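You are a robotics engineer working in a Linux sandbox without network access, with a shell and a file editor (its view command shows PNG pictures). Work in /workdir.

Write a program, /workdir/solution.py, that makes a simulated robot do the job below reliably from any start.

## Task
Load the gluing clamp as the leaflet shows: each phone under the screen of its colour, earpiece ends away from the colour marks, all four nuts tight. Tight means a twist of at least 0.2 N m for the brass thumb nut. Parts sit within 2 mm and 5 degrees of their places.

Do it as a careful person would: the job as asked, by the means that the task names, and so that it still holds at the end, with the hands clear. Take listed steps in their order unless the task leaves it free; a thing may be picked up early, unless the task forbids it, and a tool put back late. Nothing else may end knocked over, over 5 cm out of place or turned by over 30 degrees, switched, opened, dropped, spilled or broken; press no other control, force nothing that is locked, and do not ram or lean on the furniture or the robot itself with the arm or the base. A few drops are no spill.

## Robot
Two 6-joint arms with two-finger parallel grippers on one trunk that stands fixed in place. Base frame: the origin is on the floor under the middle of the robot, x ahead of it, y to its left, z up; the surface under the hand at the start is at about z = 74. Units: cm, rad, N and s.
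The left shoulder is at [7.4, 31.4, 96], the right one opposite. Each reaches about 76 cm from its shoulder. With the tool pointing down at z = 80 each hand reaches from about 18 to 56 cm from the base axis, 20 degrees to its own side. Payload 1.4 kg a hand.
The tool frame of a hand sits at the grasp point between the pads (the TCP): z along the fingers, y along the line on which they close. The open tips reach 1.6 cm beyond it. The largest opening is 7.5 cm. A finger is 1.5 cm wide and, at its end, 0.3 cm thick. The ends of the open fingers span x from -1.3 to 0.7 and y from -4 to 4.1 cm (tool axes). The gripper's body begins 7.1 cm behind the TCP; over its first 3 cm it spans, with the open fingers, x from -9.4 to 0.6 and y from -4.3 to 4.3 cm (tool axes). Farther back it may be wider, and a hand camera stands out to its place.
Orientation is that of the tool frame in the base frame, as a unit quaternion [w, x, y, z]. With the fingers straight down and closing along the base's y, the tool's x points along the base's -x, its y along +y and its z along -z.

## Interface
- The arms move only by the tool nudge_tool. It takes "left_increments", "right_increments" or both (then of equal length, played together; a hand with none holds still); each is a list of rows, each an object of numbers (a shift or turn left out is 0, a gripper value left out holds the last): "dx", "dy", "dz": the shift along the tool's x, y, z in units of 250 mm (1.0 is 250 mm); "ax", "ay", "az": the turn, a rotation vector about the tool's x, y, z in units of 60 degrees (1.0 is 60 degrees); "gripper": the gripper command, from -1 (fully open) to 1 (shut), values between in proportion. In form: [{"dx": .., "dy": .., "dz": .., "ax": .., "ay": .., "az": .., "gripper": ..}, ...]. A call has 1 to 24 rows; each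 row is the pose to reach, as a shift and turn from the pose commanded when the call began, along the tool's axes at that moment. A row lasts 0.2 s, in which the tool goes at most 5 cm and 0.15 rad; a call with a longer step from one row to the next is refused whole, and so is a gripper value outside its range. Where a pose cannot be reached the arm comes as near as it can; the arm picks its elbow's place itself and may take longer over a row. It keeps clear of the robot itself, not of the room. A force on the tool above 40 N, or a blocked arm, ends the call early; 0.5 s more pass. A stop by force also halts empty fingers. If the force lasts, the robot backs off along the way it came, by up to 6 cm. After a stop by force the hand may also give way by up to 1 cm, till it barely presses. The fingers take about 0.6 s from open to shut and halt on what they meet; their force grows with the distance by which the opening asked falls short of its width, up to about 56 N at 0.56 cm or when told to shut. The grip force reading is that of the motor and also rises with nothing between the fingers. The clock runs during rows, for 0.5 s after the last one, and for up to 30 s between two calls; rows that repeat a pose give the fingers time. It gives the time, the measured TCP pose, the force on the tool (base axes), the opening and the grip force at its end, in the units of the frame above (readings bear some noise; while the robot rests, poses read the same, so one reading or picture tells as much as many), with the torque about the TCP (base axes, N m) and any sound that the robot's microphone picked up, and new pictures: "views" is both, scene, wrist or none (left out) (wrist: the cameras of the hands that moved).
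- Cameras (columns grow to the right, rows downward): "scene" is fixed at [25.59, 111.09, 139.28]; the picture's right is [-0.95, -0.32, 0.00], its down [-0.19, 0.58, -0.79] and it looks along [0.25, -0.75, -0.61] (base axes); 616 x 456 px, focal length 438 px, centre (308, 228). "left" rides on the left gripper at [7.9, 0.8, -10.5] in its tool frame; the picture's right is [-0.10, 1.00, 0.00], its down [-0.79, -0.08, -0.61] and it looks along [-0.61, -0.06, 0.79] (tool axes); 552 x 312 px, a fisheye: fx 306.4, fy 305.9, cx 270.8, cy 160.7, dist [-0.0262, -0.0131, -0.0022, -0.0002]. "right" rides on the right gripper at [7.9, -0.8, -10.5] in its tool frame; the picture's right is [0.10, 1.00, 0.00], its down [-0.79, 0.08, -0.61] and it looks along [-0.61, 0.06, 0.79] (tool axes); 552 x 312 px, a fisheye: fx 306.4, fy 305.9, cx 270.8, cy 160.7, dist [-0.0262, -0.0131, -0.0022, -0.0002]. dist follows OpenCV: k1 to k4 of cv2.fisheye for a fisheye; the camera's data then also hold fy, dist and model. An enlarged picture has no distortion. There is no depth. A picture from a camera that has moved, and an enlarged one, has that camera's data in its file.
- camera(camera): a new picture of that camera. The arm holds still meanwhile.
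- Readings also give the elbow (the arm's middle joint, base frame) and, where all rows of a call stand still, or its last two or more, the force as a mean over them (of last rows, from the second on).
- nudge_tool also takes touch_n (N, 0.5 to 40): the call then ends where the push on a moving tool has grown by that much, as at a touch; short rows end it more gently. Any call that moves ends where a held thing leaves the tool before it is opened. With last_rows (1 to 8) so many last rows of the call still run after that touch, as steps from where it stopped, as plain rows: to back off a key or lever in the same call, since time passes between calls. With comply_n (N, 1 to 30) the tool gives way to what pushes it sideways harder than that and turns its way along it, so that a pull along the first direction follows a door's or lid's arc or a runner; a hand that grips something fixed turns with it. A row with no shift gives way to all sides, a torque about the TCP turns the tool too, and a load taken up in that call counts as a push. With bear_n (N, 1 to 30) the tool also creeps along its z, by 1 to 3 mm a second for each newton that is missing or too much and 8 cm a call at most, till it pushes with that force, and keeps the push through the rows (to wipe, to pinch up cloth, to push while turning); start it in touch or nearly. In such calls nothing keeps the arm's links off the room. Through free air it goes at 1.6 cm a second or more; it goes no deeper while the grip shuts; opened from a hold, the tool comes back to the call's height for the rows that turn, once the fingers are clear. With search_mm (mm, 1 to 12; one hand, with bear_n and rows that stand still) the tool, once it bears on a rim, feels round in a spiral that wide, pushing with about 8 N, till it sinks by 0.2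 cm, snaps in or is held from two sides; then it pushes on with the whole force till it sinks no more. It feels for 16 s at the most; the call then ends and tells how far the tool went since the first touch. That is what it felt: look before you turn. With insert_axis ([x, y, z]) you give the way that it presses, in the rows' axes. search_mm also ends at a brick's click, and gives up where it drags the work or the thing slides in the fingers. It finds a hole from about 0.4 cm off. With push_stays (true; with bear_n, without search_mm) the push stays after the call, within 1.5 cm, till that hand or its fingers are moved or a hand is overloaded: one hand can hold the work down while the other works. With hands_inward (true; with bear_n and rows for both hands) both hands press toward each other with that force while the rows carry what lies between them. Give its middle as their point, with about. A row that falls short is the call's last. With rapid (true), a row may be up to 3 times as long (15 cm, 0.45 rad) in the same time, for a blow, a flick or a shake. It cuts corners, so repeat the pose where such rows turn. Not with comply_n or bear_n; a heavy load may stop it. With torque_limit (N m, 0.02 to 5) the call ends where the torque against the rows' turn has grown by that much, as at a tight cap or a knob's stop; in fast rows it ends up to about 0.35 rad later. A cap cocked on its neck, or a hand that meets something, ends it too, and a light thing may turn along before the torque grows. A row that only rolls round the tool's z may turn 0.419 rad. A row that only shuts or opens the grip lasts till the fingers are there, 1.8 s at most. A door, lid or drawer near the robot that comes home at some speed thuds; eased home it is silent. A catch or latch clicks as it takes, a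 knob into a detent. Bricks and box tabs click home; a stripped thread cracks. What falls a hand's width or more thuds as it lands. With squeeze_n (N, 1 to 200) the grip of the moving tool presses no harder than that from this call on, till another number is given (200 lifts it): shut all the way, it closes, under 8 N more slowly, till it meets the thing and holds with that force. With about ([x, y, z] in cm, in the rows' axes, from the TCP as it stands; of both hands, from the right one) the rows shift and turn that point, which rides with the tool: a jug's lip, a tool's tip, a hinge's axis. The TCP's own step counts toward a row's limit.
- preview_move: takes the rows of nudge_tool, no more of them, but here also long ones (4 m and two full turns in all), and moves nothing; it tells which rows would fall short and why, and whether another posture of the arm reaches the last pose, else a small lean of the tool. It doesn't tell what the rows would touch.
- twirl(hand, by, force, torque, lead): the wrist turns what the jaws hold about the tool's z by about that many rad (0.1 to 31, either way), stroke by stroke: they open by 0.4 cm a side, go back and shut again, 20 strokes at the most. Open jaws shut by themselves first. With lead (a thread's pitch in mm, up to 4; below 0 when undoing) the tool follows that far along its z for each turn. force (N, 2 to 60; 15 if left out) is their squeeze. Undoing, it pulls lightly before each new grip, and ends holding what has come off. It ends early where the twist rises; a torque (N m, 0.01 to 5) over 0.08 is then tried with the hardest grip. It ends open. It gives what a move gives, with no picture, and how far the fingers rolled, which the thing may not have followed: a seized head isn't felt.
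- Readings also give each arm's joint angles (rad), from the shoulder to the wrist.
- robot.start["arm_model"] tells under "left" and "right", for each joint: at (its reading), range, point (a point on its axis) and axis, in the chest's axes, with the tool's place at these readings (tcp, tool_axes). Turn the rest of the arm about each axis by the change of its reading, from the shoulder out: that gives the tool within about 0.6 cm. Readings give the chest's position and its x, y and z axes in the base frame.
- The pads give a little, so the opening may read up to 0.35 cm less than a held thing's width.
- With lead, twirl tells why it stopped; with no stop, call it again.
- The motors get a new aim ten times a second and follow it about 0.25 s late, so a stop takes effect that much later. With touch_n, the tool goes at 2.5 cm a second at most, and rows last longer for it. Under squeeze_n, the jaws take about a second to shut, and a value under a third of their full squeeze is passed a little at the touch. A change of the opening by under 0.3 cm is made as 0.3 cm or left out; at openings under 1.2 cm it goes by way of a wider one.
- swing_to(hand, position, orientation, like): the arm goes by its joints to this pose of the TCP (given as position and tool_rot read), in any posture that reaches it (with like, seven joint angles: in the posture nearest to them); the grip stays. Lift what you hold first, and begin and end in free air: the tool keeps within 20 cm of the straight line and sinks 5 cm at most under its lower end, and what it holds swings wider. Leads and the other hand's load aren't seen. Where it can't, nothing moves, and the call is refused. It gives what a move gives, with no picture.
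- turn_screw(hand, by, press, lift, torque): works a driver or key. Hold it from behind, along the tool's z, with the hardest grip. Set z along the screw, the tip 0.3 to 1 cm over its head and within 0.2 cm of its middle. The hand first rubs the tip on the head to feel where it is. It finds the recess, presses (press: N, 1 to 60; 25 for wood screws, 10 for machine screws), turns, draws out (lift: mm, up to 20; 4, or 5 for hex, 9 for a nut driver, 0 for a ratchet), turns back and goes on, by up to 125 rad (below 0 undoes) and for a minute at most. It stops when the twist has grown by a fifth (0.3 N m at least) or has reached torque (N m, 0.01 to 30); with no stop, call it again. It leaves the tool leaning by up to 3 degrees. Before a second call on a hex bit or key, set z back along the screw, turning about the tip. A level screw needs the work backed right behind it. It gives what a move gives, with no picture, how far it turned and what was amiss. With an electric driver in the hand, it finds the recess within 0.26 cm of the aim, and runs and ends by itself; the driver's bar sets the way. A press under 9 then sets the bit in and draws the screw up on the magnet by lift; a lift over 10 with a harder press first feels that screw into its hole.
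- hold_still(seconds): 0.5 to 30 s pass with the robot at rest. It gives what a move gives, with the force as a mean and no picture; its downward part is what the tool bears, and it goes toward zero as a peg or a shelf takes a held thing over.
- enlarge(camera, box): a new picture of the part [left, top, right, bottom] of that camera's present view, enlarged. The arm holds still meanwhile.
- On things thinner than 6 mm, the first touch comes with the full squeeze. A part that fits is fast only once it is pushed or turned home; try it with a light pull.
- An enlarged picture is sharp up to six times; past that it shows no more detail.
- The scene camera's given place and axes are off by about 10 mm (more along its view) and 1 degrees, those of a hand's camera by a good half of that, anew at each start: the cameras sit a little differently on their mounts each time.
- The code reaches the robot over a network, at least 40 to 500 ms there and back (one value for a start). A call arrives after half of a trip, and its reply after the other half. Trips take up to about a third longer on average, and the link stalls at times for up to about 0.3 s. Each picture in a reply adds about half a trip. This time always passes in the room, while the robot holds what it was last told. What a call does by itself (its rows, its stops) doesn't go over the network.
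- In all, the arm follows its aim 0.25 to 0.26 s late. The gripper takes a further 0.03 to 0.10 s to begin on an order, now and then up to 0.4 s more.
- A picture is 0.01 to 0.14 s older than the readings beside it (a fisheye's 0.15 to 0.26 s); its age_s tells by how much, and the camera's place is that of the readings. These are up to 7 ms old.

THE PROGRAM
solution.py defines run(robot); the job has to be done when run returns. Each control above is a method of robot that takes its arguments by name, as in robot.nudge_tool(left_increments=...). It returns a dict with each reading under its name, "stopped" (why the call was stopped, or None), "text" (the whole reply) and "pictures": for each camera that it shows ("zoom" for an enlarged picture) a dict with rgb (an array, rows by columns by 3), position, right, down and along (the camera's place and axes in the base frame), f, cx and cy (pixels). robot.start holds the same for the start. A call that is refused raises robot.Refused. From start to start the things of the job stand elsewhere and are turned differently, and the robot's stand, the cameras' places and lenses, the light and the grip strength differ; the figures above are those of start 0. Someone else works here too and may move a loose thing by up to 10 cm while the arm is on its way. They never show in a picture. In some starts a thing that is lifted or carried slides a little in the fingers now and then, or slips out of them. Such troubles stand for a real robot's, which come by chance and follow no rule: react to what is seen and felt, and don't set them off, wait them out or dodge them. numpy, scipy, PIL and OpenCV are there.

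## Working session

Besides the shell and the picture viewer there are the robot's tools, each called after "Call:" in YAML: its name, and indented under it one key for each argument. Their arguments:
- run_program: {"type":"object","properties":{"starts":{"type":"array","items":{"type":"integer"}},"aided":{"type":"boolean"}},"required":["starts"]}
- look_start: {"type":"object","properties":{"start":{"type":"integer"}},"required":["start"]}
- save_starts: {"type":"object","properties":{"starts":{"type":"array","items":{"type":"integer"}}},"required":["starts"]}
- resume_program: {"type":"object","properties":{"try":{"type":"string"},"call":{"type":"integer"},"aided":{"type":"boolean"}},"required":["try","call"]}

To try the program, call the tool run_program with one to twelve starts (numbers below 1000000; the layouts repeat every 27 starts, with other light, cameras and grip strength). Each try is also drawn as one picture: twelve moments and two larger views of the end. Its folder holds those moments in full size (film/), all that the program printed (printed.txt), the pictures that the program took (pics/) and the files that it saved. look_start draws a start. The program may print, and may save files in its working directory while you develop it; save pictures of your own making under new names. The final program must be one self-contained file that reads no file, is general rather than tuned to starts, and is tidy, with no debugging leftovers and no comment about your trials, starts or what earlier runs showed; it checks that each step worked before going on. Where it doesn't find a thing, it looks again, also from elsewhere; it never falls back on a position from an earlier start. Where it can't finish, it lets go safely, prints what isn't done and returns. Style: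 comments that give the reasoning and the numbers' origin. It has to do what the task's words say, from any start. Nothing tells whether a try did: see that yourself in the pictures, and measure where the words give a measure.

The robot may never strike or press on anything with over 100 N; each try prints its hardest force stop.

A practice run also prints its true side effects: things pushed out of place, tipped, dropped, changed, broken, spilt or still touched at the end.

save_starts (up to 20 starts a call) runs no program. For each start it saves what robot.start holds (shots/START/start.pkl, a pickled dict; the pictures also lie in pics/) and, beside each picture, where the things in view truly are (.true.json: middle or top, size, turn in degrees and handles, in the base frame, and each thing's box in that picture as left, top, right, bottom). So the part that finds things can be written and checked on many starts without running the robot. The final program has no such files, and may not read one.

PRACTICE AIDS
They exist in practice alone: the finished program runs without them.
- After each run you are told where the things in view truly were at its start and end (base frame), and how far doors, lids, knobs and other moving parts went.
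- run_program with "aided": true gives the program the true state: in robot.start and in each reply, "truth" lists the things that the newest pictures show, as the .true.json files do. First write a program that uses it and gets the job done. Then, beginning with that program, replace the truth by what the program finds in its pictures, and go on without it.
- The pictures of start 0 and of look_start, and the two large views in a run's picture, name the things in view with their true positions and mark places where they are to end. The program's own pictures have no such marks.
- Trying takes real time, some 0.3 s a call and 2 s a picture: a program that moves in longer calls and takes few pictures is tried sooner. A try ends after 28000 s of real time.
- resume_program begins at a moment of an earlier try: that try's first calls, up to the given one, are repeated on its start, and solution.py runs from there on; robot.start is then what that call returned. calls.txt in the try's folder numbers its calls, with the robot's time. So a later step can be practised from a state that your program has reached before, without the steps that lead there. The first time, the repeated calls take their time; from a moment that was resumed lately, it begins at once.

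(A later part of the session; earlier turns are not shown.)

```bash
cd /workdir && cat src/50_arm* src/60_bench*
```

```text
class Trouble(Exception):
    """A step did not work out."""


class Short(Trouble):
    """The arm did not quite get to a row's pose."""


def tool_axes(yaw, tilt=0.0, lean=0.0):
    """Fingers down, the camera looking along `yaw`; `tilt` swings the tips that way, `lean` to its left."""
    return turn(z=yaw) @ turn(y=-tilt) @ turn(x=lean) @ turn(y=np.pi)


class Arm:
    """Commands an arm in joint space, since its friction and its errors are those of the joints."""

    # Measured friction, in degrees of command: a joint rests within BAND of BIAS, trails by that much
    # as it slides, and begins to move under a pulse of one row of KICK. All are corrected in use.
    BIAS = np.array([0, -0.2, -0.5, 0, 0, 0]) * DEG
    BAND = np.array([0.4, 1.55, 1.1, 0.7, 0.7, 0.8]) * DEG
    KICK = np.array([1.2, 3.2, 1.6, 1.2, 1.25, 1.3]) * DEG
    # The joints' turns in a hop: they raise the tool by 2.5 cm, and cancel each other sideways.
    HOP = np.array([1.2, -2.0, -2.0, 2.6, 2.6, 2.4]) * DEG
    SHOULDER = np.eye(6)[1]
    STIFFNESS = np.repeat((8000, 600), 3)  # N cm a rad, from the forces read as the command leads a blocked arm

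    def __init__(self, robot, side):
        self.robot, self.side, self.chain = robot, side, Chain(robot.start, side)
        self.bias, self.band, self.kick = self.BIAS, self.BAND, np.array([self.KICK] * 2)
        self.errors, self.aim, self.mat = np.zeros(15), None, None
        self.take(robot.start)
        # The mount as the robot takes it to be, and as measured against the fingers.
        self.mount = self.given_mount = inv(self.T) @ camera_pose(robot.start['pictures'][side])

    def take(self, reply):
        """The readings of the angles are good to 0.0006 rad; those of the position, to 0.01 cm, refine them."""
        self.reply, self.opening = reply, reply[self.side + '_opening']
        q, (w, x, y, z) = self.chain.angles(reply[self.side + '_joint angles']), reply[self.side + '_tool_rot']
        read = pose(reply[self.side + '_position'], Rotation.from_quat((x, y, z, w)).as_matrix())
        weights = np.repeat((0.0006 / 0.01, 1), 3)
        J, miss = self.chain.jacobian(q) * weights[:, None], gap(self.chain.forward(q), read) * weights
        self.q = q + np.linalg.solve(J.T @ J + np.eye(6), J.T @ miss)

    # The readings' errors: an offset at each joint, sag at the three pitch joints that grows with
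    # the hand's distance from them, and a small turn and shift of the hand.
    def bend(self, q, errors):
        out = self.chain.pivots(q).imag
        return errors[:6] + np.r_[0, errors[6:9] * (out[3] - out[:3]) / 30, 0, 0]

    def true(self, q, errors=None):
        errors = self.errors if errors is None else errors
        return self.chain.forward(q + self.bend(q, errors)) @ pose(errors[12:], rot(errors[9:12]))

    def solve(self, T):
        q = self.chain.inverse(T @ inv(pose(self.errors[12:], rot(self.errors[9:12]))))
        return q - self.bend(q - self.errors[:6], self.errors)

    @property
    def T(self):
        return self.true(self.q)

    def slack(self, q, bend=0.3):
        """How far the joints are from their ends, less room to command past the friction, in rad.

        The elbow keeps a bend; 0.3 rad of it costs only 0.6 cm of reach.
        """
        straight = -np.angle(self.chain.links[1] / self.chain.links[0])
        return min((q - self.chain.low).min() - 0.04, (self.chain.high - q).min() - 0.04, q[2] - straight - bend)

    def headroom(self, T, opening=7.5):
        """How far the hand is from where the robot's own body stops it or blocks its view.

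        As preview_move shows, five balls on the hand keep off the trunk's beam and the arm's column.
        """
        read = self.chain.forward(self.solve(T))
        balls = np.array([(8.2, 0, -11.7, 3.6)] + [(x, side * (opening / 2 + y), z, radius) for side in (-1, 1)
                                                   for x, y, z, radius in ((-7.5, 0.45, -5.4, 3.8), (-1, 0.95, -3.2, 3.3))])
        centres, tip = apply(read, balls[:, :3]), apply(read, TIP)
        beam = norm(np.maximum(np.abs(centres) - (14.8, 42, 83.9), 0))
        column = norm((centres - self.chain.base)[:, :2]) - 7
        # Where the line of sight to the fingertips passes the beam's top.
        x, y, _ = tip + (centres[0] - tip) * ramp(85, tip[2], max(centres[0, 2], tip[2] + 0.1))
        return min((np.minimum(beam, column) - balls[:, 3]).min() - 0.6, max(x - 18.5, abs(y) - 46))

    def reaches(self, T, bend=0.3):
        return self.slack(self.solve(T), bend) > 0 and self.headroom(T) > 0

    def within_reach(self, T, bend=0.3):
        """The pose, shifted toward the arm's base or away from it as far as it has to be."""
        inward = unit((self.chain.base - T[:3, 3]) * (1, 1, 0))
        shifted = (shift(*d * inward) @ T for d in sorted(np.arange(-10, 30, 0.5), key=abs))
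        return next((near for near in shifted if self.reaches(near, bend)), T)

    def polar(self, azimuth, radius, z, yaw=0, tilt=0):
        """A pose about the arm's base; angles are in degrees, toward the robot's middle."""
        inward = -np.sign(self.chain.base[1]) * DEG
        return (pose(self.chain.base) @ turn(z=inward * azimuth) @ shift(radius, 0, z)
                @ tool_axes(inward * yaw, tilt * DEG))

    def bearing(self, point):
        x, y = (point - self.chain.base)[:2]
        return np.arctan2(y, x)

    def view(self, point, distance, yaw, tilt=0.0):
        """A pose that shows the point in the free part of the picture, 0.2 rad above the fingertips."""
        return pose(point) @ tool_axes(yaw, tilt) @ pose(-apply(self.mount, distance * unit(np.array([0, -0.2, 1]))))

    def sync(self):
        """Rows count from the commanded pose, which is unknown after a stop; this sets it anew."""
        T = self.chain.forward(self.q)
        self.aim, (x, y, z, w) = self.q, Rotation.from_matrix(T[:3, :3]).as_quat()
        with suppress(self.robot.Refused):
            self.take(self.robot.swing_to(hand=self.side, position=T[:3, 3].tolist(), orientation=[w, x, y, z]))

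    def row(self, aim):
        step = inv(self.chain.forward(self.aim)) @ self.chain.forward(aim)
        values = np.r_[step[:3, 3] / 25, rotvec(step[:3, :3]) / (60 * DEG)].tolist()
        return dict(zip(('dx', 'dy', 'dz', 'ax', 'ay', 'az'), values))

    def play(self, aims, opening=None, **options):
        """One row for each set of joint angles, or more where a step would be too long."""
        if self.aim is None:
            self.sync()
        steps = [self.aim]
        for aim in np.clip(aims, self.chain.low + 0.005, self.chain.high - 0.005):
            d = gap(self.chain.forward(steps[-1]), self.chain.forward(aim))
            steps += list(np.linspace(steps[-1], aim, int(max(norm(d[:3]) / 4.5, norm(d[3:]) / 0.14)) + 2)[1:])
        jaws = {} if opening is None else {'gripper': float(np.clip(1 - opening / 3.75, -1, 1))}
        for first in range(1, len(steps), 24):
            part = steps[first:first + 24]
            rows = [{**self.row(aim), **jaws} for aim in part]
            try:
                self.take(self.robot.nudge_tool(**{self.side + '_increments': rows}, **options))
            except self.robot.Refused as refusal:
                self.aim = None
                raise Trouble(f'the {self.side} arm refused a move: {refusal}')
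            fault = self.reply['stopped'] or [text for key, text in self.reply.items() if 'out of reach' in key]
            self.aim = None if fault else part[-1]
            if fault:
                raise (Trouble if self.reply['stopped'] else Short)(f'the {self.side} arm stopped: {fault}')

    def path(self, a, b, speed):
        """Rows from a to b: the TCP goes straight, eased at both ends, and turns as the joints would."""
        A, B = self.true(a), self.true(b)
        swing = np.abs(b - a)
        n = int(1.5 * max(norm(B[:3, 3] - A[:3, 3]) / speed, norm(swing[[0, 4, 5]]) / 0.14,
                          abs((b - a)[1:4].sum()) / 0.14)) + 2
        rows = []
        for t in (1 - np.cos(np.pi * np.arange(1, n) / n)) / 2:
            T = self.true(a + t * (b - a))
            q = self.solve(pose(A[:3, 3] + t * (B - A)[:3, 3], T[:3, :3]))
            rows.append(q if self.slack(q) > -0.1 else a + t * (b - a))
        return rows + [b]

    def friction(self, q):
        """The shoulder's grows with its load, and so with the reach; BAND holds at 42 cm."""
        radius = norm((self.chain.forward(q)[:3, 3] - self.chain.base)[:2])
        return self.band * (1, max(radius, 30) / 42, 1, 1, 1, 1)

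    def learn(self, miss, sense, gain):
        """Corrects by what turns in these senses fell short. Loads change often, the friction hardly."""
        miss = gain * np.abs(sense) * miss.clip(-0.8 * DEG, 0.8 * DEG)
        self.bias = np.clip(self.bias + miss, self.BIAS - DEG, self.BIAS + DEG)
        self.band = np.clip(self.band + 0.25 * sense * miss, 0.6 * self.BAND, 1.6 * self.BAND)

    @property
    def rest(self):
        """The command under which no joint creeps, and the arm neither presses nor springs when a load goes."""
        return self.q + self.bias

    def lead(self, rows):
        """Adds the friction to each joint in the sense in which it last turned; also gives the last senses."""
        aims, mark, sense = [], self.q, np.zeros(6)
        for q in rows:
            turned = np.abs(q - mark) > 0.1 * DEG
            sense, mark = np.where(turned, np.sign(q - mark), sense), np.where(turned, q, mark)
            aims.append(q + self.bias + sense * self.friction(q))
        return aims, sense

    def strain(self, q, force):
        """How far the command has to lead the joints for the fingertips to exert the force."""
        lever = self.chain.axes(q) @ TIP
        return self.chain.jacobian(q).T @ np.r_[force, np.cross(lever, force)] / self.STIFFNESS

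    def joints_for(self, goal):
        q = self.solve(goal)
        if self.slack(q) < -0.12:
            raise Trouble(f'the {self.side} arm does not reach {goal[:3, 3].round(1)}')
        return q

    def rows_through(self, goals, speed):
        rows = [self.q]
        for goal in goals:
            rows += self.path(rows[-1], self.joints_for(goal), speed)
        return rows[1:]

    def follow(self, rows, **options):
        """Runs through the joint angles and comes to rest."""
        track = np.array([self.q, *rows])
        aims, sense = self.lead(rows)
        self.play(aims + aims[-1:] * 2, **options)
        # Only a joint that ends on a long turn in one sense shows how it trails.
        self.learn(track[-1] - self.q, sense * (sense * (track[-1] - track[-4:][0]) > 2 * DEG), 0.25)

    def go(self, *goals, speed=4.0, **options):
        """Moves through the poses at up to `speed` cm a row."""
        rows = self.rows_through(goals, speed)
        try:
            self.follow(rows, **options)
        except Short:
            # A row on the way that fell short of the robot's own body does no harm if the goal is reached.
            self.follow(self.rows_through(goals[-1:], speed), **options)
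        note('go', self.side, rows[-1], 'miss', (self.q - rows[-1]) / DEG, gap(goals[-1], self.T)[:3])  # dev

    def hop(self, q):
        """Rises, first by the shoulder alone so as to drag nothing, and comes down onto the joint angles.

        Every joint ends on a turn in a known sense, which repeats to about 0.07 cm.
        """
        away, friction = np.sign(self.HOP), self.friction(q)
        # Near the robot's own body, the top of the hop may be cut short.
        with suppress(Short):
            self.play([self.rest - self.SHOULDER * (friction + 2 * DEG)] * 2
                      + [q + self.bias - away * friction + share * (self.HOP + 2 * away * friction)
                         for share in (1, 1, 1, 0.83, 0.67, 0.5, 0.33, 0.17, 0, 0, 0)])
        self.learn(q - self.q, -away, 0.5)
        note('hop', (self.q - q) / DEG, gap(self.true(q), self.T)[:3], self.bias / DEG, self.band / DEG)  # dev

    def pulse(self, turns):
        """Turns joints by less than their friction: a pulse moves one by about half its excess."""
        before, sense = self.q, np.sign(turns)
        which = (sense > 0).astype(int), range(6)
        self.play([self.rest + sense * self.kick[which] + turns / 0.55, self.rest, self.rest])
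        short = sense * (turns - (self.q - before))
        stuck = sense * (self.q - before) < 0.04 * DEG
        self.kick[which] += np.where(stuck & (sense != 0), 0.12 * DEG, np.clip(0.6 * short, -0.15 * DEG, 0.1 * DEG))
        self.kick = self.kick.clip(0.6 * self.KICK, 1.5 * self.KICK)
        note('pulse', turns / DEG, (self.q - before) / DEG)  # dev

    def turns_to(self, held, goal):
        """Turns of the shoulder and the wrist that give a frame on the tool the goal's place and heading."""
        T, joints, turns = self.T @ held, [1, 3, 4, 5], np.zeros(6)
        J = np.array([gap(T, self.true(self.q + d) @ held) for d in 1e-4 * np.eye(6)[joints]]).T / 1e-4
        turns[joints] = np.linalg.solve(J[[0, 1, 2, 5]], gap(T, goal)[[0, 1, 2, 5]])
        return turns

    def line_up(self, held, goal, height, within):
        """Sets the arm so that the shoulder alone will lower a frame on the tool onto the goal.

        Hops bring it near, and pulses of the wrist `within` so many cm. Tells whether it had to move.
        """
        over, hops, moves = self.joints_for(goal @ inv(held)) - self.shoulder_turn(height), 0, 0
        while moves < 8:
            turns = self.turns_to(held, goal)
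            askew = norm(gap(goal, self.true(self.q + turns) @ held)[3:]) > 0.025 or abs(turns[3:]).max() > 2 * DEG
            # The levers, in cm, by which the wrist's joints move the ends of a part.
            turns *= np.abs(turns) * (0, 0, 0, 30, 24, 12) > within
            if hops < 3 and (askew or not -0.45 < (self.T @ held - goal)[2, 3] - height < 0.7):
                hops += 1
                self.hop(over)
            elif turns.any():
                self.pulse(turns.clip(-3 * DEG, 3 * DEG))
            else:
                break
            moves += 1
        return moves > 0

    def shoulder_turn(self, depth):
        return self.SHOULDER * 0.01 * depth / (self.T - self.true(self.q + 0.01 * self.SHOULDER))[2, 3]

    def lower(self, depth):
        """Sinks by the shoulder alone, a little past the depth: the soft arm then presses with 1 to 3 N."""
        # From rest, the shoulder needs 0.8 degrees more than its friction to set off.
        push = self.SHOULDER * (np.maximum(self.shoulder_turn(depth) + 0.3 * DEG, 0.9 * DEG) + self.friction(self.q))
        before = self.T  # dev
        self.play(self.rest + np.outer((0.5, 0.7, 0.85, 1, 1, 1), push))
        note('lower', depth, push[1] / DEG, gap(before, self.T), self.reply[self.side + '_ft_force'])  # dev

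    def lower_further(self, depth):
        """While its command still leads, the shoulder follows in steps as small as 0.3 degrees."""
        self.play([self.aim + self.shoulder_turn(depth)] * 2)
< truncated lines 284-500 >
... how a thing leans."""
        if shape.kind == 'screen' and picture.right_way_round(shape, seen.T, others) < -0.15:
            seen = picture.sight(shape, seen.T @ turn(z=np.pi), 0.4, trust, others)
        tries = [seen]
        if shape is NUT and seen.share < 0.93:
            middle = seen.T[:3, 3] - (0, 0, 0.3)
            tries += [picture.sight(NUT, pose(middle, rot((*axis, 0))), 0.5, (1.0, 0.3, 0.3, 0.05), others)
                      for axis in np.vstack([circle(0.75, 8), [(0, 0)]])]
        elif leaning and seen.share < 0.8:
            tries += [picture.sight(shape, seen.T @ turn(*axis), 0.6, (1.0, 1.0, 0.2, 0.1), others)
                      for axis in circle(0.25, 4)]
        return max(tries, key=lambda s: s.share - 0.05 * slope(s.T))

    def calibrate(self, sightings):
        """Finds the arms' errors under which all views agree on where each landmark lies flat."""
        shapes = list(dict.fromkeys(shape for _, shape, _ in sightings))
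        first = {shape: seen.T for _, shape, seen in sorted(sightings, key=lambda s: s[2].merit)}
        # What the error model leaves over is about 0.1 cm and 0.003 rad.
        floor = np.diag([0.1] * 3 + [0.003] * 3) ** 2
        terms = [(self.arms.index(p.arm), p.q, shapes.index(shape),
                  inv(p.arm.true(p.q)) @ like(from_afar(shape), seen.T, first[shape]),
                  np.linalg.inv(np.linalg.cholesky(4 * seen.spread + floor))) for p, shape, seen in sightings]
        spreads = np.tile([0.04] * 6 + [0.012] * 3 + [0.008] * 3 + [0.25] * 3, 2)

        def misses(x):
            errors, places = x[:30].reshape(2, 15), x[31:].reshape(-1, 3)
            marks = [flat(u, v, x[30] + shape.top, yaw) for shape, (u, v, yaw) in zip(shapes, places)]
            out = np.array([W @ gap(marks[k], self.arms[i].true(q, errors[i]) @ T) for i, q, k, T, W in terms])
            # A landmark that was mistaken or moved must not pull the rest.
            out /= (1 + (out ** 2).sum(1, keepdims=True) / 12) ** 0.4
            return np.r_[out.ravel(), x[:30] / spreads, (x[30] - 74.0) / 0.3]
        start = np.r_[self.left.errors, self.right.errors, self.level,
                      np.ravel([(*first[shape][:2, 3], heading(first[shape])) for shape in shapes])]
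        x = least_squares(misses, start, x_scale='jac', max_nfev=30, ftol=1e-4).x
        self.left.errors, self.right.errors, self.level = x[:15], x[15:30], x[30]
        note('calibrated', x[30], '\n', x[:12] / DEG, x[12:15], '\n', x[15:27] / DEG, x[27:30], '\n', norm(misses(x)[:-31].reshape(-1, 6)))  # dev
        return {shape: flat(u, v, x[30] + shape.top, yaw) for shape, (u, v, yaw) in zip(shapes, x[31:].reshape(-1, 3))}

    def landmarks(self, pictures):
        """Sightings of the things that there is only one of."""
        shapes = [BED, *PHONE.values(), *SCREEN.values()]
        return [(picture, thing.shape, seen) for picture in pictures
                for thing, seen in self.detect(picture.arm.locate(picture), shapes, trust=LOOSE)
                if seen.share > 0.7 and seen.merit > 0.82]

    def survey(self):
        pictures, sightings = [], []
        for arm in (self.right, self.left):
            taken = self.tour(arm, [arm.polar(*view) for view in self.SWEEP])
            arm.settle_in(taken)
            found = self.landmarks(taken)
            if len(found) < 3 or not any(shape is BED for _, shape, _ in sightings + found) and arm is self.left:
                more = self.tour(arm, [arm.polar(*view) for view in self.SECOND_SWEEP])
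                taken, found = taken + more, found + self.landmarks(more)
            # The left arm loads the bed, so it is calibrated there; the right one at the screens.
            near = [seen.T[:3, 3] for _, shape, seen in found if shape.kind == ('bed', 'screen')[arm is self.right]]
            more = self.circle_round(arm, np.median(near, axis=0)) if near else []
            pictures, sightings = pictures + taken + more, sightings + found + self.landmarks(more)
        if not any(shape is BED for _, shape, _ in sightings):
            raise Trouble('the clamp bed was not found')
        self.anchor = self.calibrate(sightings)[BED]
        self.bed = Thing(BED, self.anchor)
        clues = self.clues(pictures, COUNT)
        self.take_stock(clues)
        for arm in (self.left, self.right):
            if self.missing(COUNT):
                clues += self.clues(self.tour(arm, [arm.polar(*view) for view in self.SECOND_SWEEP]), COUNT)
                self.take_stock(clues)

    def missing(self, shapes):
        """The shapes of which too few are known, and those that they could be taken for."""
        kinds = {shape.kind for shape in shapes if sum(t.shape is shape for t in self.things) < COUNT[shape]}
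        return [shape for shape in COUNT if shape.kind in kinds]

    def mistaken(self, picture, thing, seen):
        """Whether a known part of much the same size explains the picture in this place as well."""
        return any(picture.sight(t.shape, t.T, 0.4, LYING).merit > seen.merit - 0.03 for t in self.things
                   if t.shape.kind != thing.shape.kind and {t.shape, thing.shape}.isdisjoint((BAR, NUT))
                   and t.overlaps(thing))

    def clues(self, pictures, shapes, fallen=False):
        """Sightings of loose things. One that has fallen may lie beside the mat, on another or on the bed."""
        found = []
        for picture in pictures:
            for thing, seen in self.detect(picture.arm.locate(picture), shapes, fallen):
                u, v, _ = apply(inv(self.bed.T), thing.T[:3, 3])
                # Behind the bed stands the leaflet, with drawings of all the parts.
                if (u < 12 or abs(v) > 24) and -0.8 < thing.T[2, 3] - self.level - thing.shape.thick < 7.5:
                    found += [(thing, seen)] * (not self.mistaken(picture, thing, seen))
        return found

    def enter(self, clues):
        """Enters what two sightings agree on, in place of what they contradict; returns what was seen once."""
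        groups = {}
        for thing, seen in sorted(clues, key=lambda c: np.trace(c[1].spread[:3, :3]) / (c[1].merit - 0.7) ** 2):
            same = [t for t in groups if t.shape is thing.shape and norm((t.T - thing.T)[:3, 3]) < 1.3
                    and (t.shape is NUT or abs(wrap(heading(t.T) - heading(thing.T), np.pi)) < 0.3)]
            groups.setdefault((same + [thing])[0], []).append((seen.merit - 0.7) * seen.cover)
        ranked = sorted(groups, key=lambda t: -sum(groups[t]))
        stock = [thing for thing in self.things if thing.seat is not None]

        def fits(thing):
            # A thing may lie on another, but not in it, nor on one of its own kind.
            return sum(t.shape is thing.shape for t in stock) < COUNT[thing.shape] and not any(
                thing.overlaps(t) and (t.shape.kind == thing.shape.kind or abs((t.T - thing.T)[2, 3]) < 0.25)
                for t in stock)
        for thing in [t for t in ranked if len(groups[t]) > 1] + self.things:
            if fits(thing):
                stock.append(thing)
        self.things = stock
        note('stock', *['\n  %s %s %.0f t%.0f n%d v%.2f' % (t.shape.name, t.T[:3, 3], heading(t.T) / DEG, slope(t.T) / DEG, len(groups[t]), sum(groups[t])) + ' -' * (t not in stock) for t in ranked])  # dev
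        return [thing for thing in ranked if fits(thing) and not thing.followed]

    def take_stock(self, clues, fallen=False):
        """Enters the clues; a missing thing that was seen only once gets a look of its own."""
        for _ in range(5):
            leads = self.enter(clues)
            if not leads:
                break
            leads[0].followed = True
            pictures = self.tour(*self.view_of(leads[0].T[:3, 3], 22, self.random.choice((-25, 25))))
            clues += self.clues(pictures, self.missing([leads[0].shape]), fallen)

    def nearer(self, point):
        return min(self.arms, key=lambda arm: norm((point - arm.chain.base)[:2]))

    def view_of(self, point, distance, yaw):
        """The nearer arm, and a view of the point from that many degrees off its bearing."""
        arm = self.nearer(point)
        # Tilting the hand brings the camera nearer to a far point, and tilting it back to a near one.
        tilts = np.arange(0, 0.6, 0.1) * np.sign(norm((point - arm.chain.base)[:2]) - 36)
        views = [arm.view(point, distance, arm.bearing(point) + yaw * DEG, tilt) for tilt in tilts]
        views = [lifted(T, max(0, self.level + 10.5 - T[2, 3])) for T in views]
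        return arm, [next((T for T in views if arm.reaches(T, VIEW_BEND)), views[-1])]

    def search(self, shapes, near=None):
        """Looks for missing things: round the place where one was last, else over the whole table."""
        if near is None:
            # Each time from other places, since glare may whiten a thing from one side.
            tours = [(arm, [arm.polar(*view + self.random.uniform(-1, 1, 5) * (8, 2, 2, 20, 5))])
                     for sweep in (self.SECOND_SWEEP, self.SWEEP) for arm in self.arms for view in sweep]
        else:
            tours = [self.view_of(near, *view) for view in ((27, 0), (29, 50), (29, -50), (21, 20))]
        clues = []
        for tour in tours:
            if self.missing(shapes):
                clues += self.clues(self.tour(*tour), self.missing(shapes), True)
                self.take_stock(clues, True)

    def lose(self, thing):
        """Looks for a thing on whatever lies under its last place, and failing that, round about."""
        points = self.obstacles(thing).points
        under = points[thing.covers(points) & (points[:, 2] < thing.T[2, 3]), 2]
        thing.T = flat(*thing.T[:2, 3], under.max(initial=self.level + 0.4) + thing.shape.thick, heading(thing.T))
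        thing.seat, near, agreed = None, thing.T[:3, 3], 0
        for yaw, radius in ((-20, 6), (20, 1.0)):
            for picture in self.tour(*self.view_of(thing.T[:3, 3], 21, yaw)):
                before, seen = thing.T, self.spot(picture, thing, radius, LOOSE)
                agreed += bool(seen and norm((thing.T - before)[:3, 3]) < radius
                               and not self.mistaken(picture, thing, seen))
        if agreed < 2:
            self.things = [t for t in self.things if t is not thing]
            self.search([thing.shape], near)

    def look_at(self, thing):
        """Refreshes a thing's place; it may have been moved by up to 10 cm."""
        if not any(self.spot(picture, thing, 13) for picture in self.tour(*self.view_of(thing.T[:3, 3], 21, 0))):
            self.lose(thing)
            raise Trouble(f'the {thing.shape.name} was not where it had been seen')

    def over(self, thing):
        """The bodies that may hide some of a thing."""
        return [(t.shape.solids[0], t.T) for t in self.things if (t.T - thing.T)[2, 3] > 0.1]

    def spot(self, picture, thing, radius, trust=LYING):
        """Looks for a thing within the radius of its last place; takes and returns the nearest good match."""
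        shape, others, found = thing.shape, self.over(thing), []
        rivals = [t for t in self.things if t is not thing and t.shape.kind == shape.kind]
        yaws = heading(thing.T) + np.arange(-3, 4) * 0.6 / norm(shape.half) if radius < 5 and shape.period else None
        guesses = [like(from_afar(shape), T, thing.T)
                   for T in picture.candidates(shape, shift(*thing.T[:3, 3]), radius, 3, others, yaws)]
        for T, reach in [(thing.T, 0.15), (thing.T, 0.5)] + [(T, 0.5) for T in guesses]:
            if any(t.covers(T[:3, 3]) and (t.T - T)[2, 3] > -0.25 for t in rivals):
                continue
            seen = picture.sight(shape, T, reach, trust, others)
            seen = self.other_ways(picture, shape, seen, trust, others, trust is LOOSE)
            note('  spot?', shape.name, seen.share, seen.colour, seen.cover, seen.count, gap(thing.T, seen.T))  # dev
            # Glare may take a face's colour, but leaves its edges; those alone count only in the expected place.
            by_edges = seen.share > 0.8 and (seen.colour > 0.1 or norm((seen.T - thing.T)[:3, 3]) < 0.7)
            if (by_edges or seen.share > 0.55 and seen.merit > 0.66) and seen.cover > 0.35 and seen.count > 30:
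                found.append(seen)
        seen = max(found, key=lambda s: s.share + s.colour / 2 - 0.01 * norm((s.T - thing.T)[:2, 3]), default=None)
        if seen:
            seen = picture.polish(shape, seen, trust, others)
            shown(picture, shape, seen)  # dev
            note('  spot', shape.name, seen.share, seen.colour, seen.cover, seen.count, gap(thing.T, like(shape, seen.T, thing.T)))  # dev
            thing.T = like(shape, seen.T, thing.T)
        return seen

    def spot_bed(self, picture):
        """Refreshes the bed's pose, and with it those of the things in place on it."""
        shape, others = LoadedBed(self.things), [(t.shape.solids[0], t.T) for t in self.things if t.seat is None]
        trust = (0.5, 0.3, 0.015, 0.03)
        seen = picture.polish(shape, picture.sight(shape, self.bed.T, 0.5, trust, others), trust, others)
        if seen.share < 0.7:
            # A run of poor views may have led the pose astray, so the search starts afresh.
            tries = [self.anchor] + [self.anchor @ shift(u, v) for u, v in circle(0.6, 4)]
            tries += picture.candidates(BED, self.anchor, 12, 2, others, np.arange(-12, 13) * 0.03)
            # The hand's pitch is the least sure of the readings.
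            tries += [picture.T @ turn(x=by) @ inv(picture.T) @ self.anchor for by in (-0.09, -0.045, 0.045, 0.09)]
            seen = max([seen] + [picture.sight(shape, T, 0.5, (1.0, 0.5, 0.02, 0.05), others) for T in tries],
                       key=lambda s: s.share - 0.5 * slope(s.T) - 0.02 * norm((s.T - self.anchor)[:3, 3]))
        note('  bed', seen.share, seen.count, gap(self.bed.T, seen.T), np.sqrt(np.diag(seen.spread))[:3], gap(self.anchor, seen.T))  # dev
        shown(picture, BED, seen)  # dev
        if seen.share < 0.5 or seen.count < (35 if seen.share > 0.75 else 50):
            return False
        self.move_bed(seen.T)
        if seen.share > 0.7 and seen.count > 300:
            self.anchor = flat(*seen.T[:2, 3], self.anchor[2, 3], heading(seen.T))
        return True

    def move_bed(self, T):
        self.bed.T = T
        for thing in self.things:
            if thing.seat is not None:
                thing.T = T @ thing.seat

    def obstacles(self, but=None):
        # The robot itself, with the room that preview_move asks for: the trunk's front edge and the arms' columns.
        robot = [np.c_[np.full(84, 14.5), np.arange(-42, 42), np.full(84, 83.0)]]
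        robot += [arm.chain.base + prism(circle(7), z, z + 2) for arm in self.arms for z in range(84, 104, 4)]
        return Obstacles([t for t in self.things + self.stands + [self.bed] if t is not but], robot, self.level)
```

```bash
cd /workdir && sed -n 278,350p src/50_arm.py; sed -n 1,160p src/60_bench.py
```

```text
        self.play(self.rest + np.outer((0.5, 0.7, 0.85, 1, 1, 1), push))
        note('lower', depth, push[1] / DEG, gap(before, self.T), self.reply[self.side + '_ft_force'])  # dev

    def lower_further(self, depth):
        """While its command still leads, the shoulder follows in steps as small as 0.3 degrees."""
        self.play([self.aim + self.shoulder_turn(depth)] * 2)

    def wiggle(self, size):
        """Works the tool that many cm to and fro in a star, under the standing push, so that a hole finds its stud.

        The swivel and the wrist's pitch do it, on levers of about 48 and 22 cm: they have little friction.
        """
        middle, joints, aims = self.aim, np.eye(6)[[0, 3]], []
        for way, share in (((1, 0), 1), ((0, 1), 1), ((1, 1), 0.8), ((1, -1), 0.8), ((1, 1), 0.2)):
            swing = way * (self.band[[0, 3]] + share * size / np.array([48, 22])) @ joints
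            aims += [middle + swing] * 2 + [middle - swing] * 2
        before = self.T  # dev
        self.play(aims + [middle] * 2)
        note('wiggle', size, gap(before, self.T) * [1, 1, 1, 57, 57, 57])  # dev

    def drag(self, way):
        """Pulls a heavy thing along. The arm is soft, so each joint is commanded ahead by all that it has lagged."""
        start, lead, length = self.T, np.zeros(6), norm(way)
        for _ in range(30):
            done = (self.T - start)[:3, 3] @ unit(way)
            if done > length - 0.25 or np.abs(lead).max() > 0.45:
                break
            q = self.solve(shift(*unit(way) * min(done + 0.8, length)) @ start)
            with suppress(Short):
                self.play([q + self.bias + lead] * 3)
            lead += 0.9 * (q - self.q)
            note('drag', done, lead / DEG, gap(start, self.T) * [1, 1, 1, 57, 57, 57], self.reply[self.side + '_ft_force'])  # dev
        with suppress(Short):
            self.play([self.rest + share * lead for share in (0.6, 0.3, 0, 0)])

    def relax(self):
        self.play([self.rest])

    def grip(self, opening, squeeze=200):
        # An arm that is held back by what it grips counts as falling short.
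        with suppress(Short):
            self.play([self.rest if self.aim is None else self.aim], opening, squeeze_n=squeeze)

    def look(self, box=None):
        if box is None:
            reply, name = self.robot.camera(camera=self.side), self.side
        else:
            reply, name = self.robot.enlarge(camera=self.side, box=[int(v) for v in box]), 'zoom'
        picture = Picture(reply['pictures'][name])
        picture.arm, picture.q, picture.opening = self, self.q, self.opening
        picture.n = LOG and LOG.n  # dev
        return self.locate(picture)

    def settle_in(self, pictures):
        """Takes the white balance from the mat, and the camera's place from the fingers in its view."""
        self.mat, fingers = mat_colour(pictures), make_fingers(self.opening)
        for picture in pictures:
            picture.T, picture.hand = self.given_mount, []
        found = max((fit(pictures, fingers, shift(x, y), 0.4, (0.5, 0.5, 0.008, 0.008))
                     for x, y in grid(-0.9, 0.9, -0.9, 0.9, 0.45)), key=lambda s: s.share)
        note('fingers', self.side, found.share, gap(np.eye(4), found.T))  # dev
        if found.share > 0.5:
            self.mount = inv(found.T) @ self.given_mount

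    def locate(self, picture):
        """Gives a picture its camera's pose by the errors as now known."""
        T = self.true(picture.q)
        picture.T, picture.mat = T @ self.mount, self.mat
        picture.hand = [(body, T) for body in finger_bodies(picture.opening)]
        return picture


# ---------------------------------------------------------------- the bench

# Spreads of a guess, as `fit` takes them.
LOOSE = (2.0, 2.0, 0.08, 0.1)  # at an unknown height
LYING = (1.0, 0.3, 0.03, 0.1)  # on the mat, or where it was last seen
LEVEL = (0.5, 0.01, 0.002, 0.05)  # flat on a known support
VIEW_BEND = 0.45  # with less of a bend at the elbow, the readings of the hand's pitch are off by degrees


class Thing:
    def __init__(self, shape, T):
        self.shape, self.T = shape, T
        self.seat = None  # its pose in the bed's frame, once it is in place
        self.held = None  # its pose in the tool frame, while a hand has it
        self.followed = False  # whether it has had a look of its own
        self.doubts = 0  # how often it has been checked and found out of place
        self.turned = 0.0  # how far it has been screwed on, in rad

    def covers(self, points, margin=0.0):
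        return (np.abs(apply(inv(self.T), points)[..., :2]) < self.shape.half + margin).all(-1)

    def overlaps(self, other):
        return self.covers(other.T[:3, 3], 0.5) or other.covers(self.T[:3, 3], 0.5)


class LoadedBed:
    """The bed and the parts in place on it, to be fitted as one shape."""

    half, patches = BED.half, BED.patches

    def __init__(self, things):
        self.parts = [(t.shape, t.seat) for t in things if t.seat is not None]
        self.outlined = [(BED, np.eye(4))]
        # The bed's own edges are the most exact, but the platens and the bars leave too few of them in view.
        if sum(shape is PLATEN for shape, _ in self.parts) == COUNT[PLATEN]:
            self.outlined += [(shape, seat) for shape, seat in self.parts if shape in (PLATEN, BAR)]

    def edge_points(self, eye, step, blur):
        found = []
        for shape, T in self.outlined:
            points, along, out, tint = shape.edge_points(apply(inv(T), eye), step, blur)
            points, keep = apply(T, points), np.ones(len(points), bool)
            for other, seat in self.parts:
                if seat is not T:
                    keep[keep] = ~other.solids[0].hides(apply(inv(seat), eye), apply(inv(seat), points[keep]), 0.06, 0.99)
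            found.append((points[keep], along[keep] @ T[:3, :3].T, out[keep] @ T[:3, :3].T, tint[keep]))
        return map(np.concatenate, zip(*found))


class Obstacles:
    """What a hand could run into: things, and points on them and on whatever else stands about."""

    def __init__(self, things, others, level):
        self.things, self.level = things, level
        self.points = np.vstack([apply(t.T, t.shape.skin) for t in things] + others)

    def room(self, T, opening):
        """The least distance of the hand from them, but for those that the fingertips may stand on."""
        near, tips = self.points[norm(self.points[:, :2] - T[:2, 3]) < 20], apply(T, fingertips(opening))
        points, above = apply(inv(T), near), near[:, 2] > apply(T, TIP)[2] + 0.3
        fingers = min(body.clearance(points[above]).min(initial=9) for body in finger_bodies(opening))
        # A fingertip is thin enough to pass between the points of a face.
        if fingers < 0.75 and any((t.covers(tips, -0.15) & (apply(inv(t.T), tips)[:, 2] < -0.45)).any()
                                  for t in self.things):
            return -1
        return min(fingers, CAMERA_BODY.clearance(points).min(initial=9),
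                   apply(T, CAMERA_BODY.vertices)[:, 2].min() - self.level - 0.4)


def like(shape, T, other):
    """Of the poses in which a shape looks the same as at T, the one with the nearest heading to the other."""
    angle = heading(inv(T) @ other)
    return T @ turn(z=angle - wrap(angle, shape.period) if shape.period else angle)


def from_afar(shape):
    """A shape with the symmetry that this one seems to have: a screen's ends are much alike."""
    return PLATEN if shape.kind == 'screen' else shape


class Bench:
    """Knows where the things are, in one world frame to which both arms are calibrated."""

    # Views over each arm's half of the table, as `Arm.polar` takes them, and others for a second look.
    SWEEP = [(-40, 24, 94, 25, -8), (-40, 39, 93, 20, 0), (0, 38, 92, -15, 0),
             (0, 22, 94, 0, -8), (40, 27, 94, -25, -8), (35, 40, 92, -25, 0)]
    SECOND_SWEEP = [(-55, 34, 95, 0, 0), (-45, 44, 90, 10, 10), (-25, 45, 90, 0, 10), (-20, 30, 92, -40, -5),
                    (-15, 26, 90, 70, 0), (20, 30, 92, 45, -5), (20, 45, 90, 0, 10), (50, 42, 92, 10, 0)]

    def __init__(self, robot):
        self.robot = robot
        self.left, self.right = self.arms = Arm(robot, 'left'), Arm(robot, 'right')
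        self.level = 74.0  # the table's height as the task gives it; the calibration refines it
        self.bed, self.things = None, []
        self.anchor = None  # the bed's pose as the last good view of it had it, made level
        self.stands = []  # those that the screens have been taken off
        self.random = np.random.default_rng(0)

    def park(self, arm):
        rest = arm.polar(-40, 26, self.level + 21)
        if norm(arm.T[:3, 3] - rest[:3, 3]) > 5:
            arm.go(*self.route(arm, rest))

    def travel(self, arm, goal, **options):
        """Takes an empty hand to the goal over everything; the other arm makes way first."""
        self.park(self.arms[arm is self.left])
        arm.go(*self.route(arm, goal), **options)

    def route(self, arm, goal):
        """A nut on a stud's tip reaches 8.3 cm over the table, and the fingertips 1.8 below the TCP."""
        ends, z = (arm.T, goal), self.level + 11.5
        if norm((goal - arm.T)[:2, 3]) < 2 and norm(gap(*ends)[3:]) < 0.15:
            return [goal]
        return [arm.within_reach(shift(z=z - T[2, 3]) @ T) for T in ends if T[2, 3] < z - 1] + [goal]

    def tour(self, arm, goals):
        pictures = []
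        for goal in goals:
            try:
                self.travel(arm, arm.within_reach(goal, VIEW_BEND), opening=7.5)
                pictures.append(arm.look())
            except Trouble as trouble:
                print('A view is left out:', trouble)
        return pictures

    def circle_round(self, arm, point):
        """Views that turn each joint differently, so that their errors can be told apart."""
        return self.tour(arm, [arm.view(point, distance, arm.bearing(point) + yaw * DEG, tilt * DEG)
                               for distance, yaw, tilt in ((23, -55, 0), (27, -20, 25), (21, 0, 0), (23, 55, 0))])

    def detect(self, picture, shapes, fallen=False, trust=LYING):
        """The things of these shapes that the picture shows; of two in one place the likelier counts."""
        x, y, _ = picture.ground((270, 110), self.level)
        found, trust = [], LOOSE if fallen else trust
        for shape in shapes:
            for height in self.level + shape.top + np.array((-0.5, 1.3, 3.2) if fallen else (0,)):
                for T in picture.candidates(shape, shift(x, y, height), 28, COUNT.get(shape, 1) + 2):
                    seen = picture.sight(shape, T, 0.6, trust)
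                    if seen.colour > 0.6:
                        seen = self.other_ways(picture, shape, seen, trust, leaning=fallen)
                    if seen.merit > 0.76 and seen.share > 0.55 and seen.cover > 0.55 and seen.count > 20:
                        found.append((Thing(shape, seen.T), seen))
        kept = []
        for thing, seen in sorted(found, key=lambda f: -f[1].merit):
            if thing.shape is BED or not any(other.shape is not BED and thing.overlaps(other) for other, _ in kept):
                kept.append((thing, seen))
        return kept

    @staticmethod
    def other_ways(picture, shape, seen, trust, others=(), leaning=False):
        """The templates tell neither a screen's ends apart, nor how a thing leans."""
        if shape.kind == 'screen' and picture.right_way_round(shape, seen.T, others) < -0.15:
            seen = picture.sight(shape, seen.T @ turn(z=np.pi), 0.4, trust, others)
        tries = [seen]
        if shape is NUT and seen.share < 0.93:
            middle = seen.T[:3, 3] - (0, 0, 0.3)
            tries += [picture.sight(NUT, pose(middle, rot((*axis, 0))), 0.5, (1.0, 0.3, 0.3, 0.05), others)
                      for axis in np.vstack([circle(0.75, 8), [(0, 0)]])]
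```

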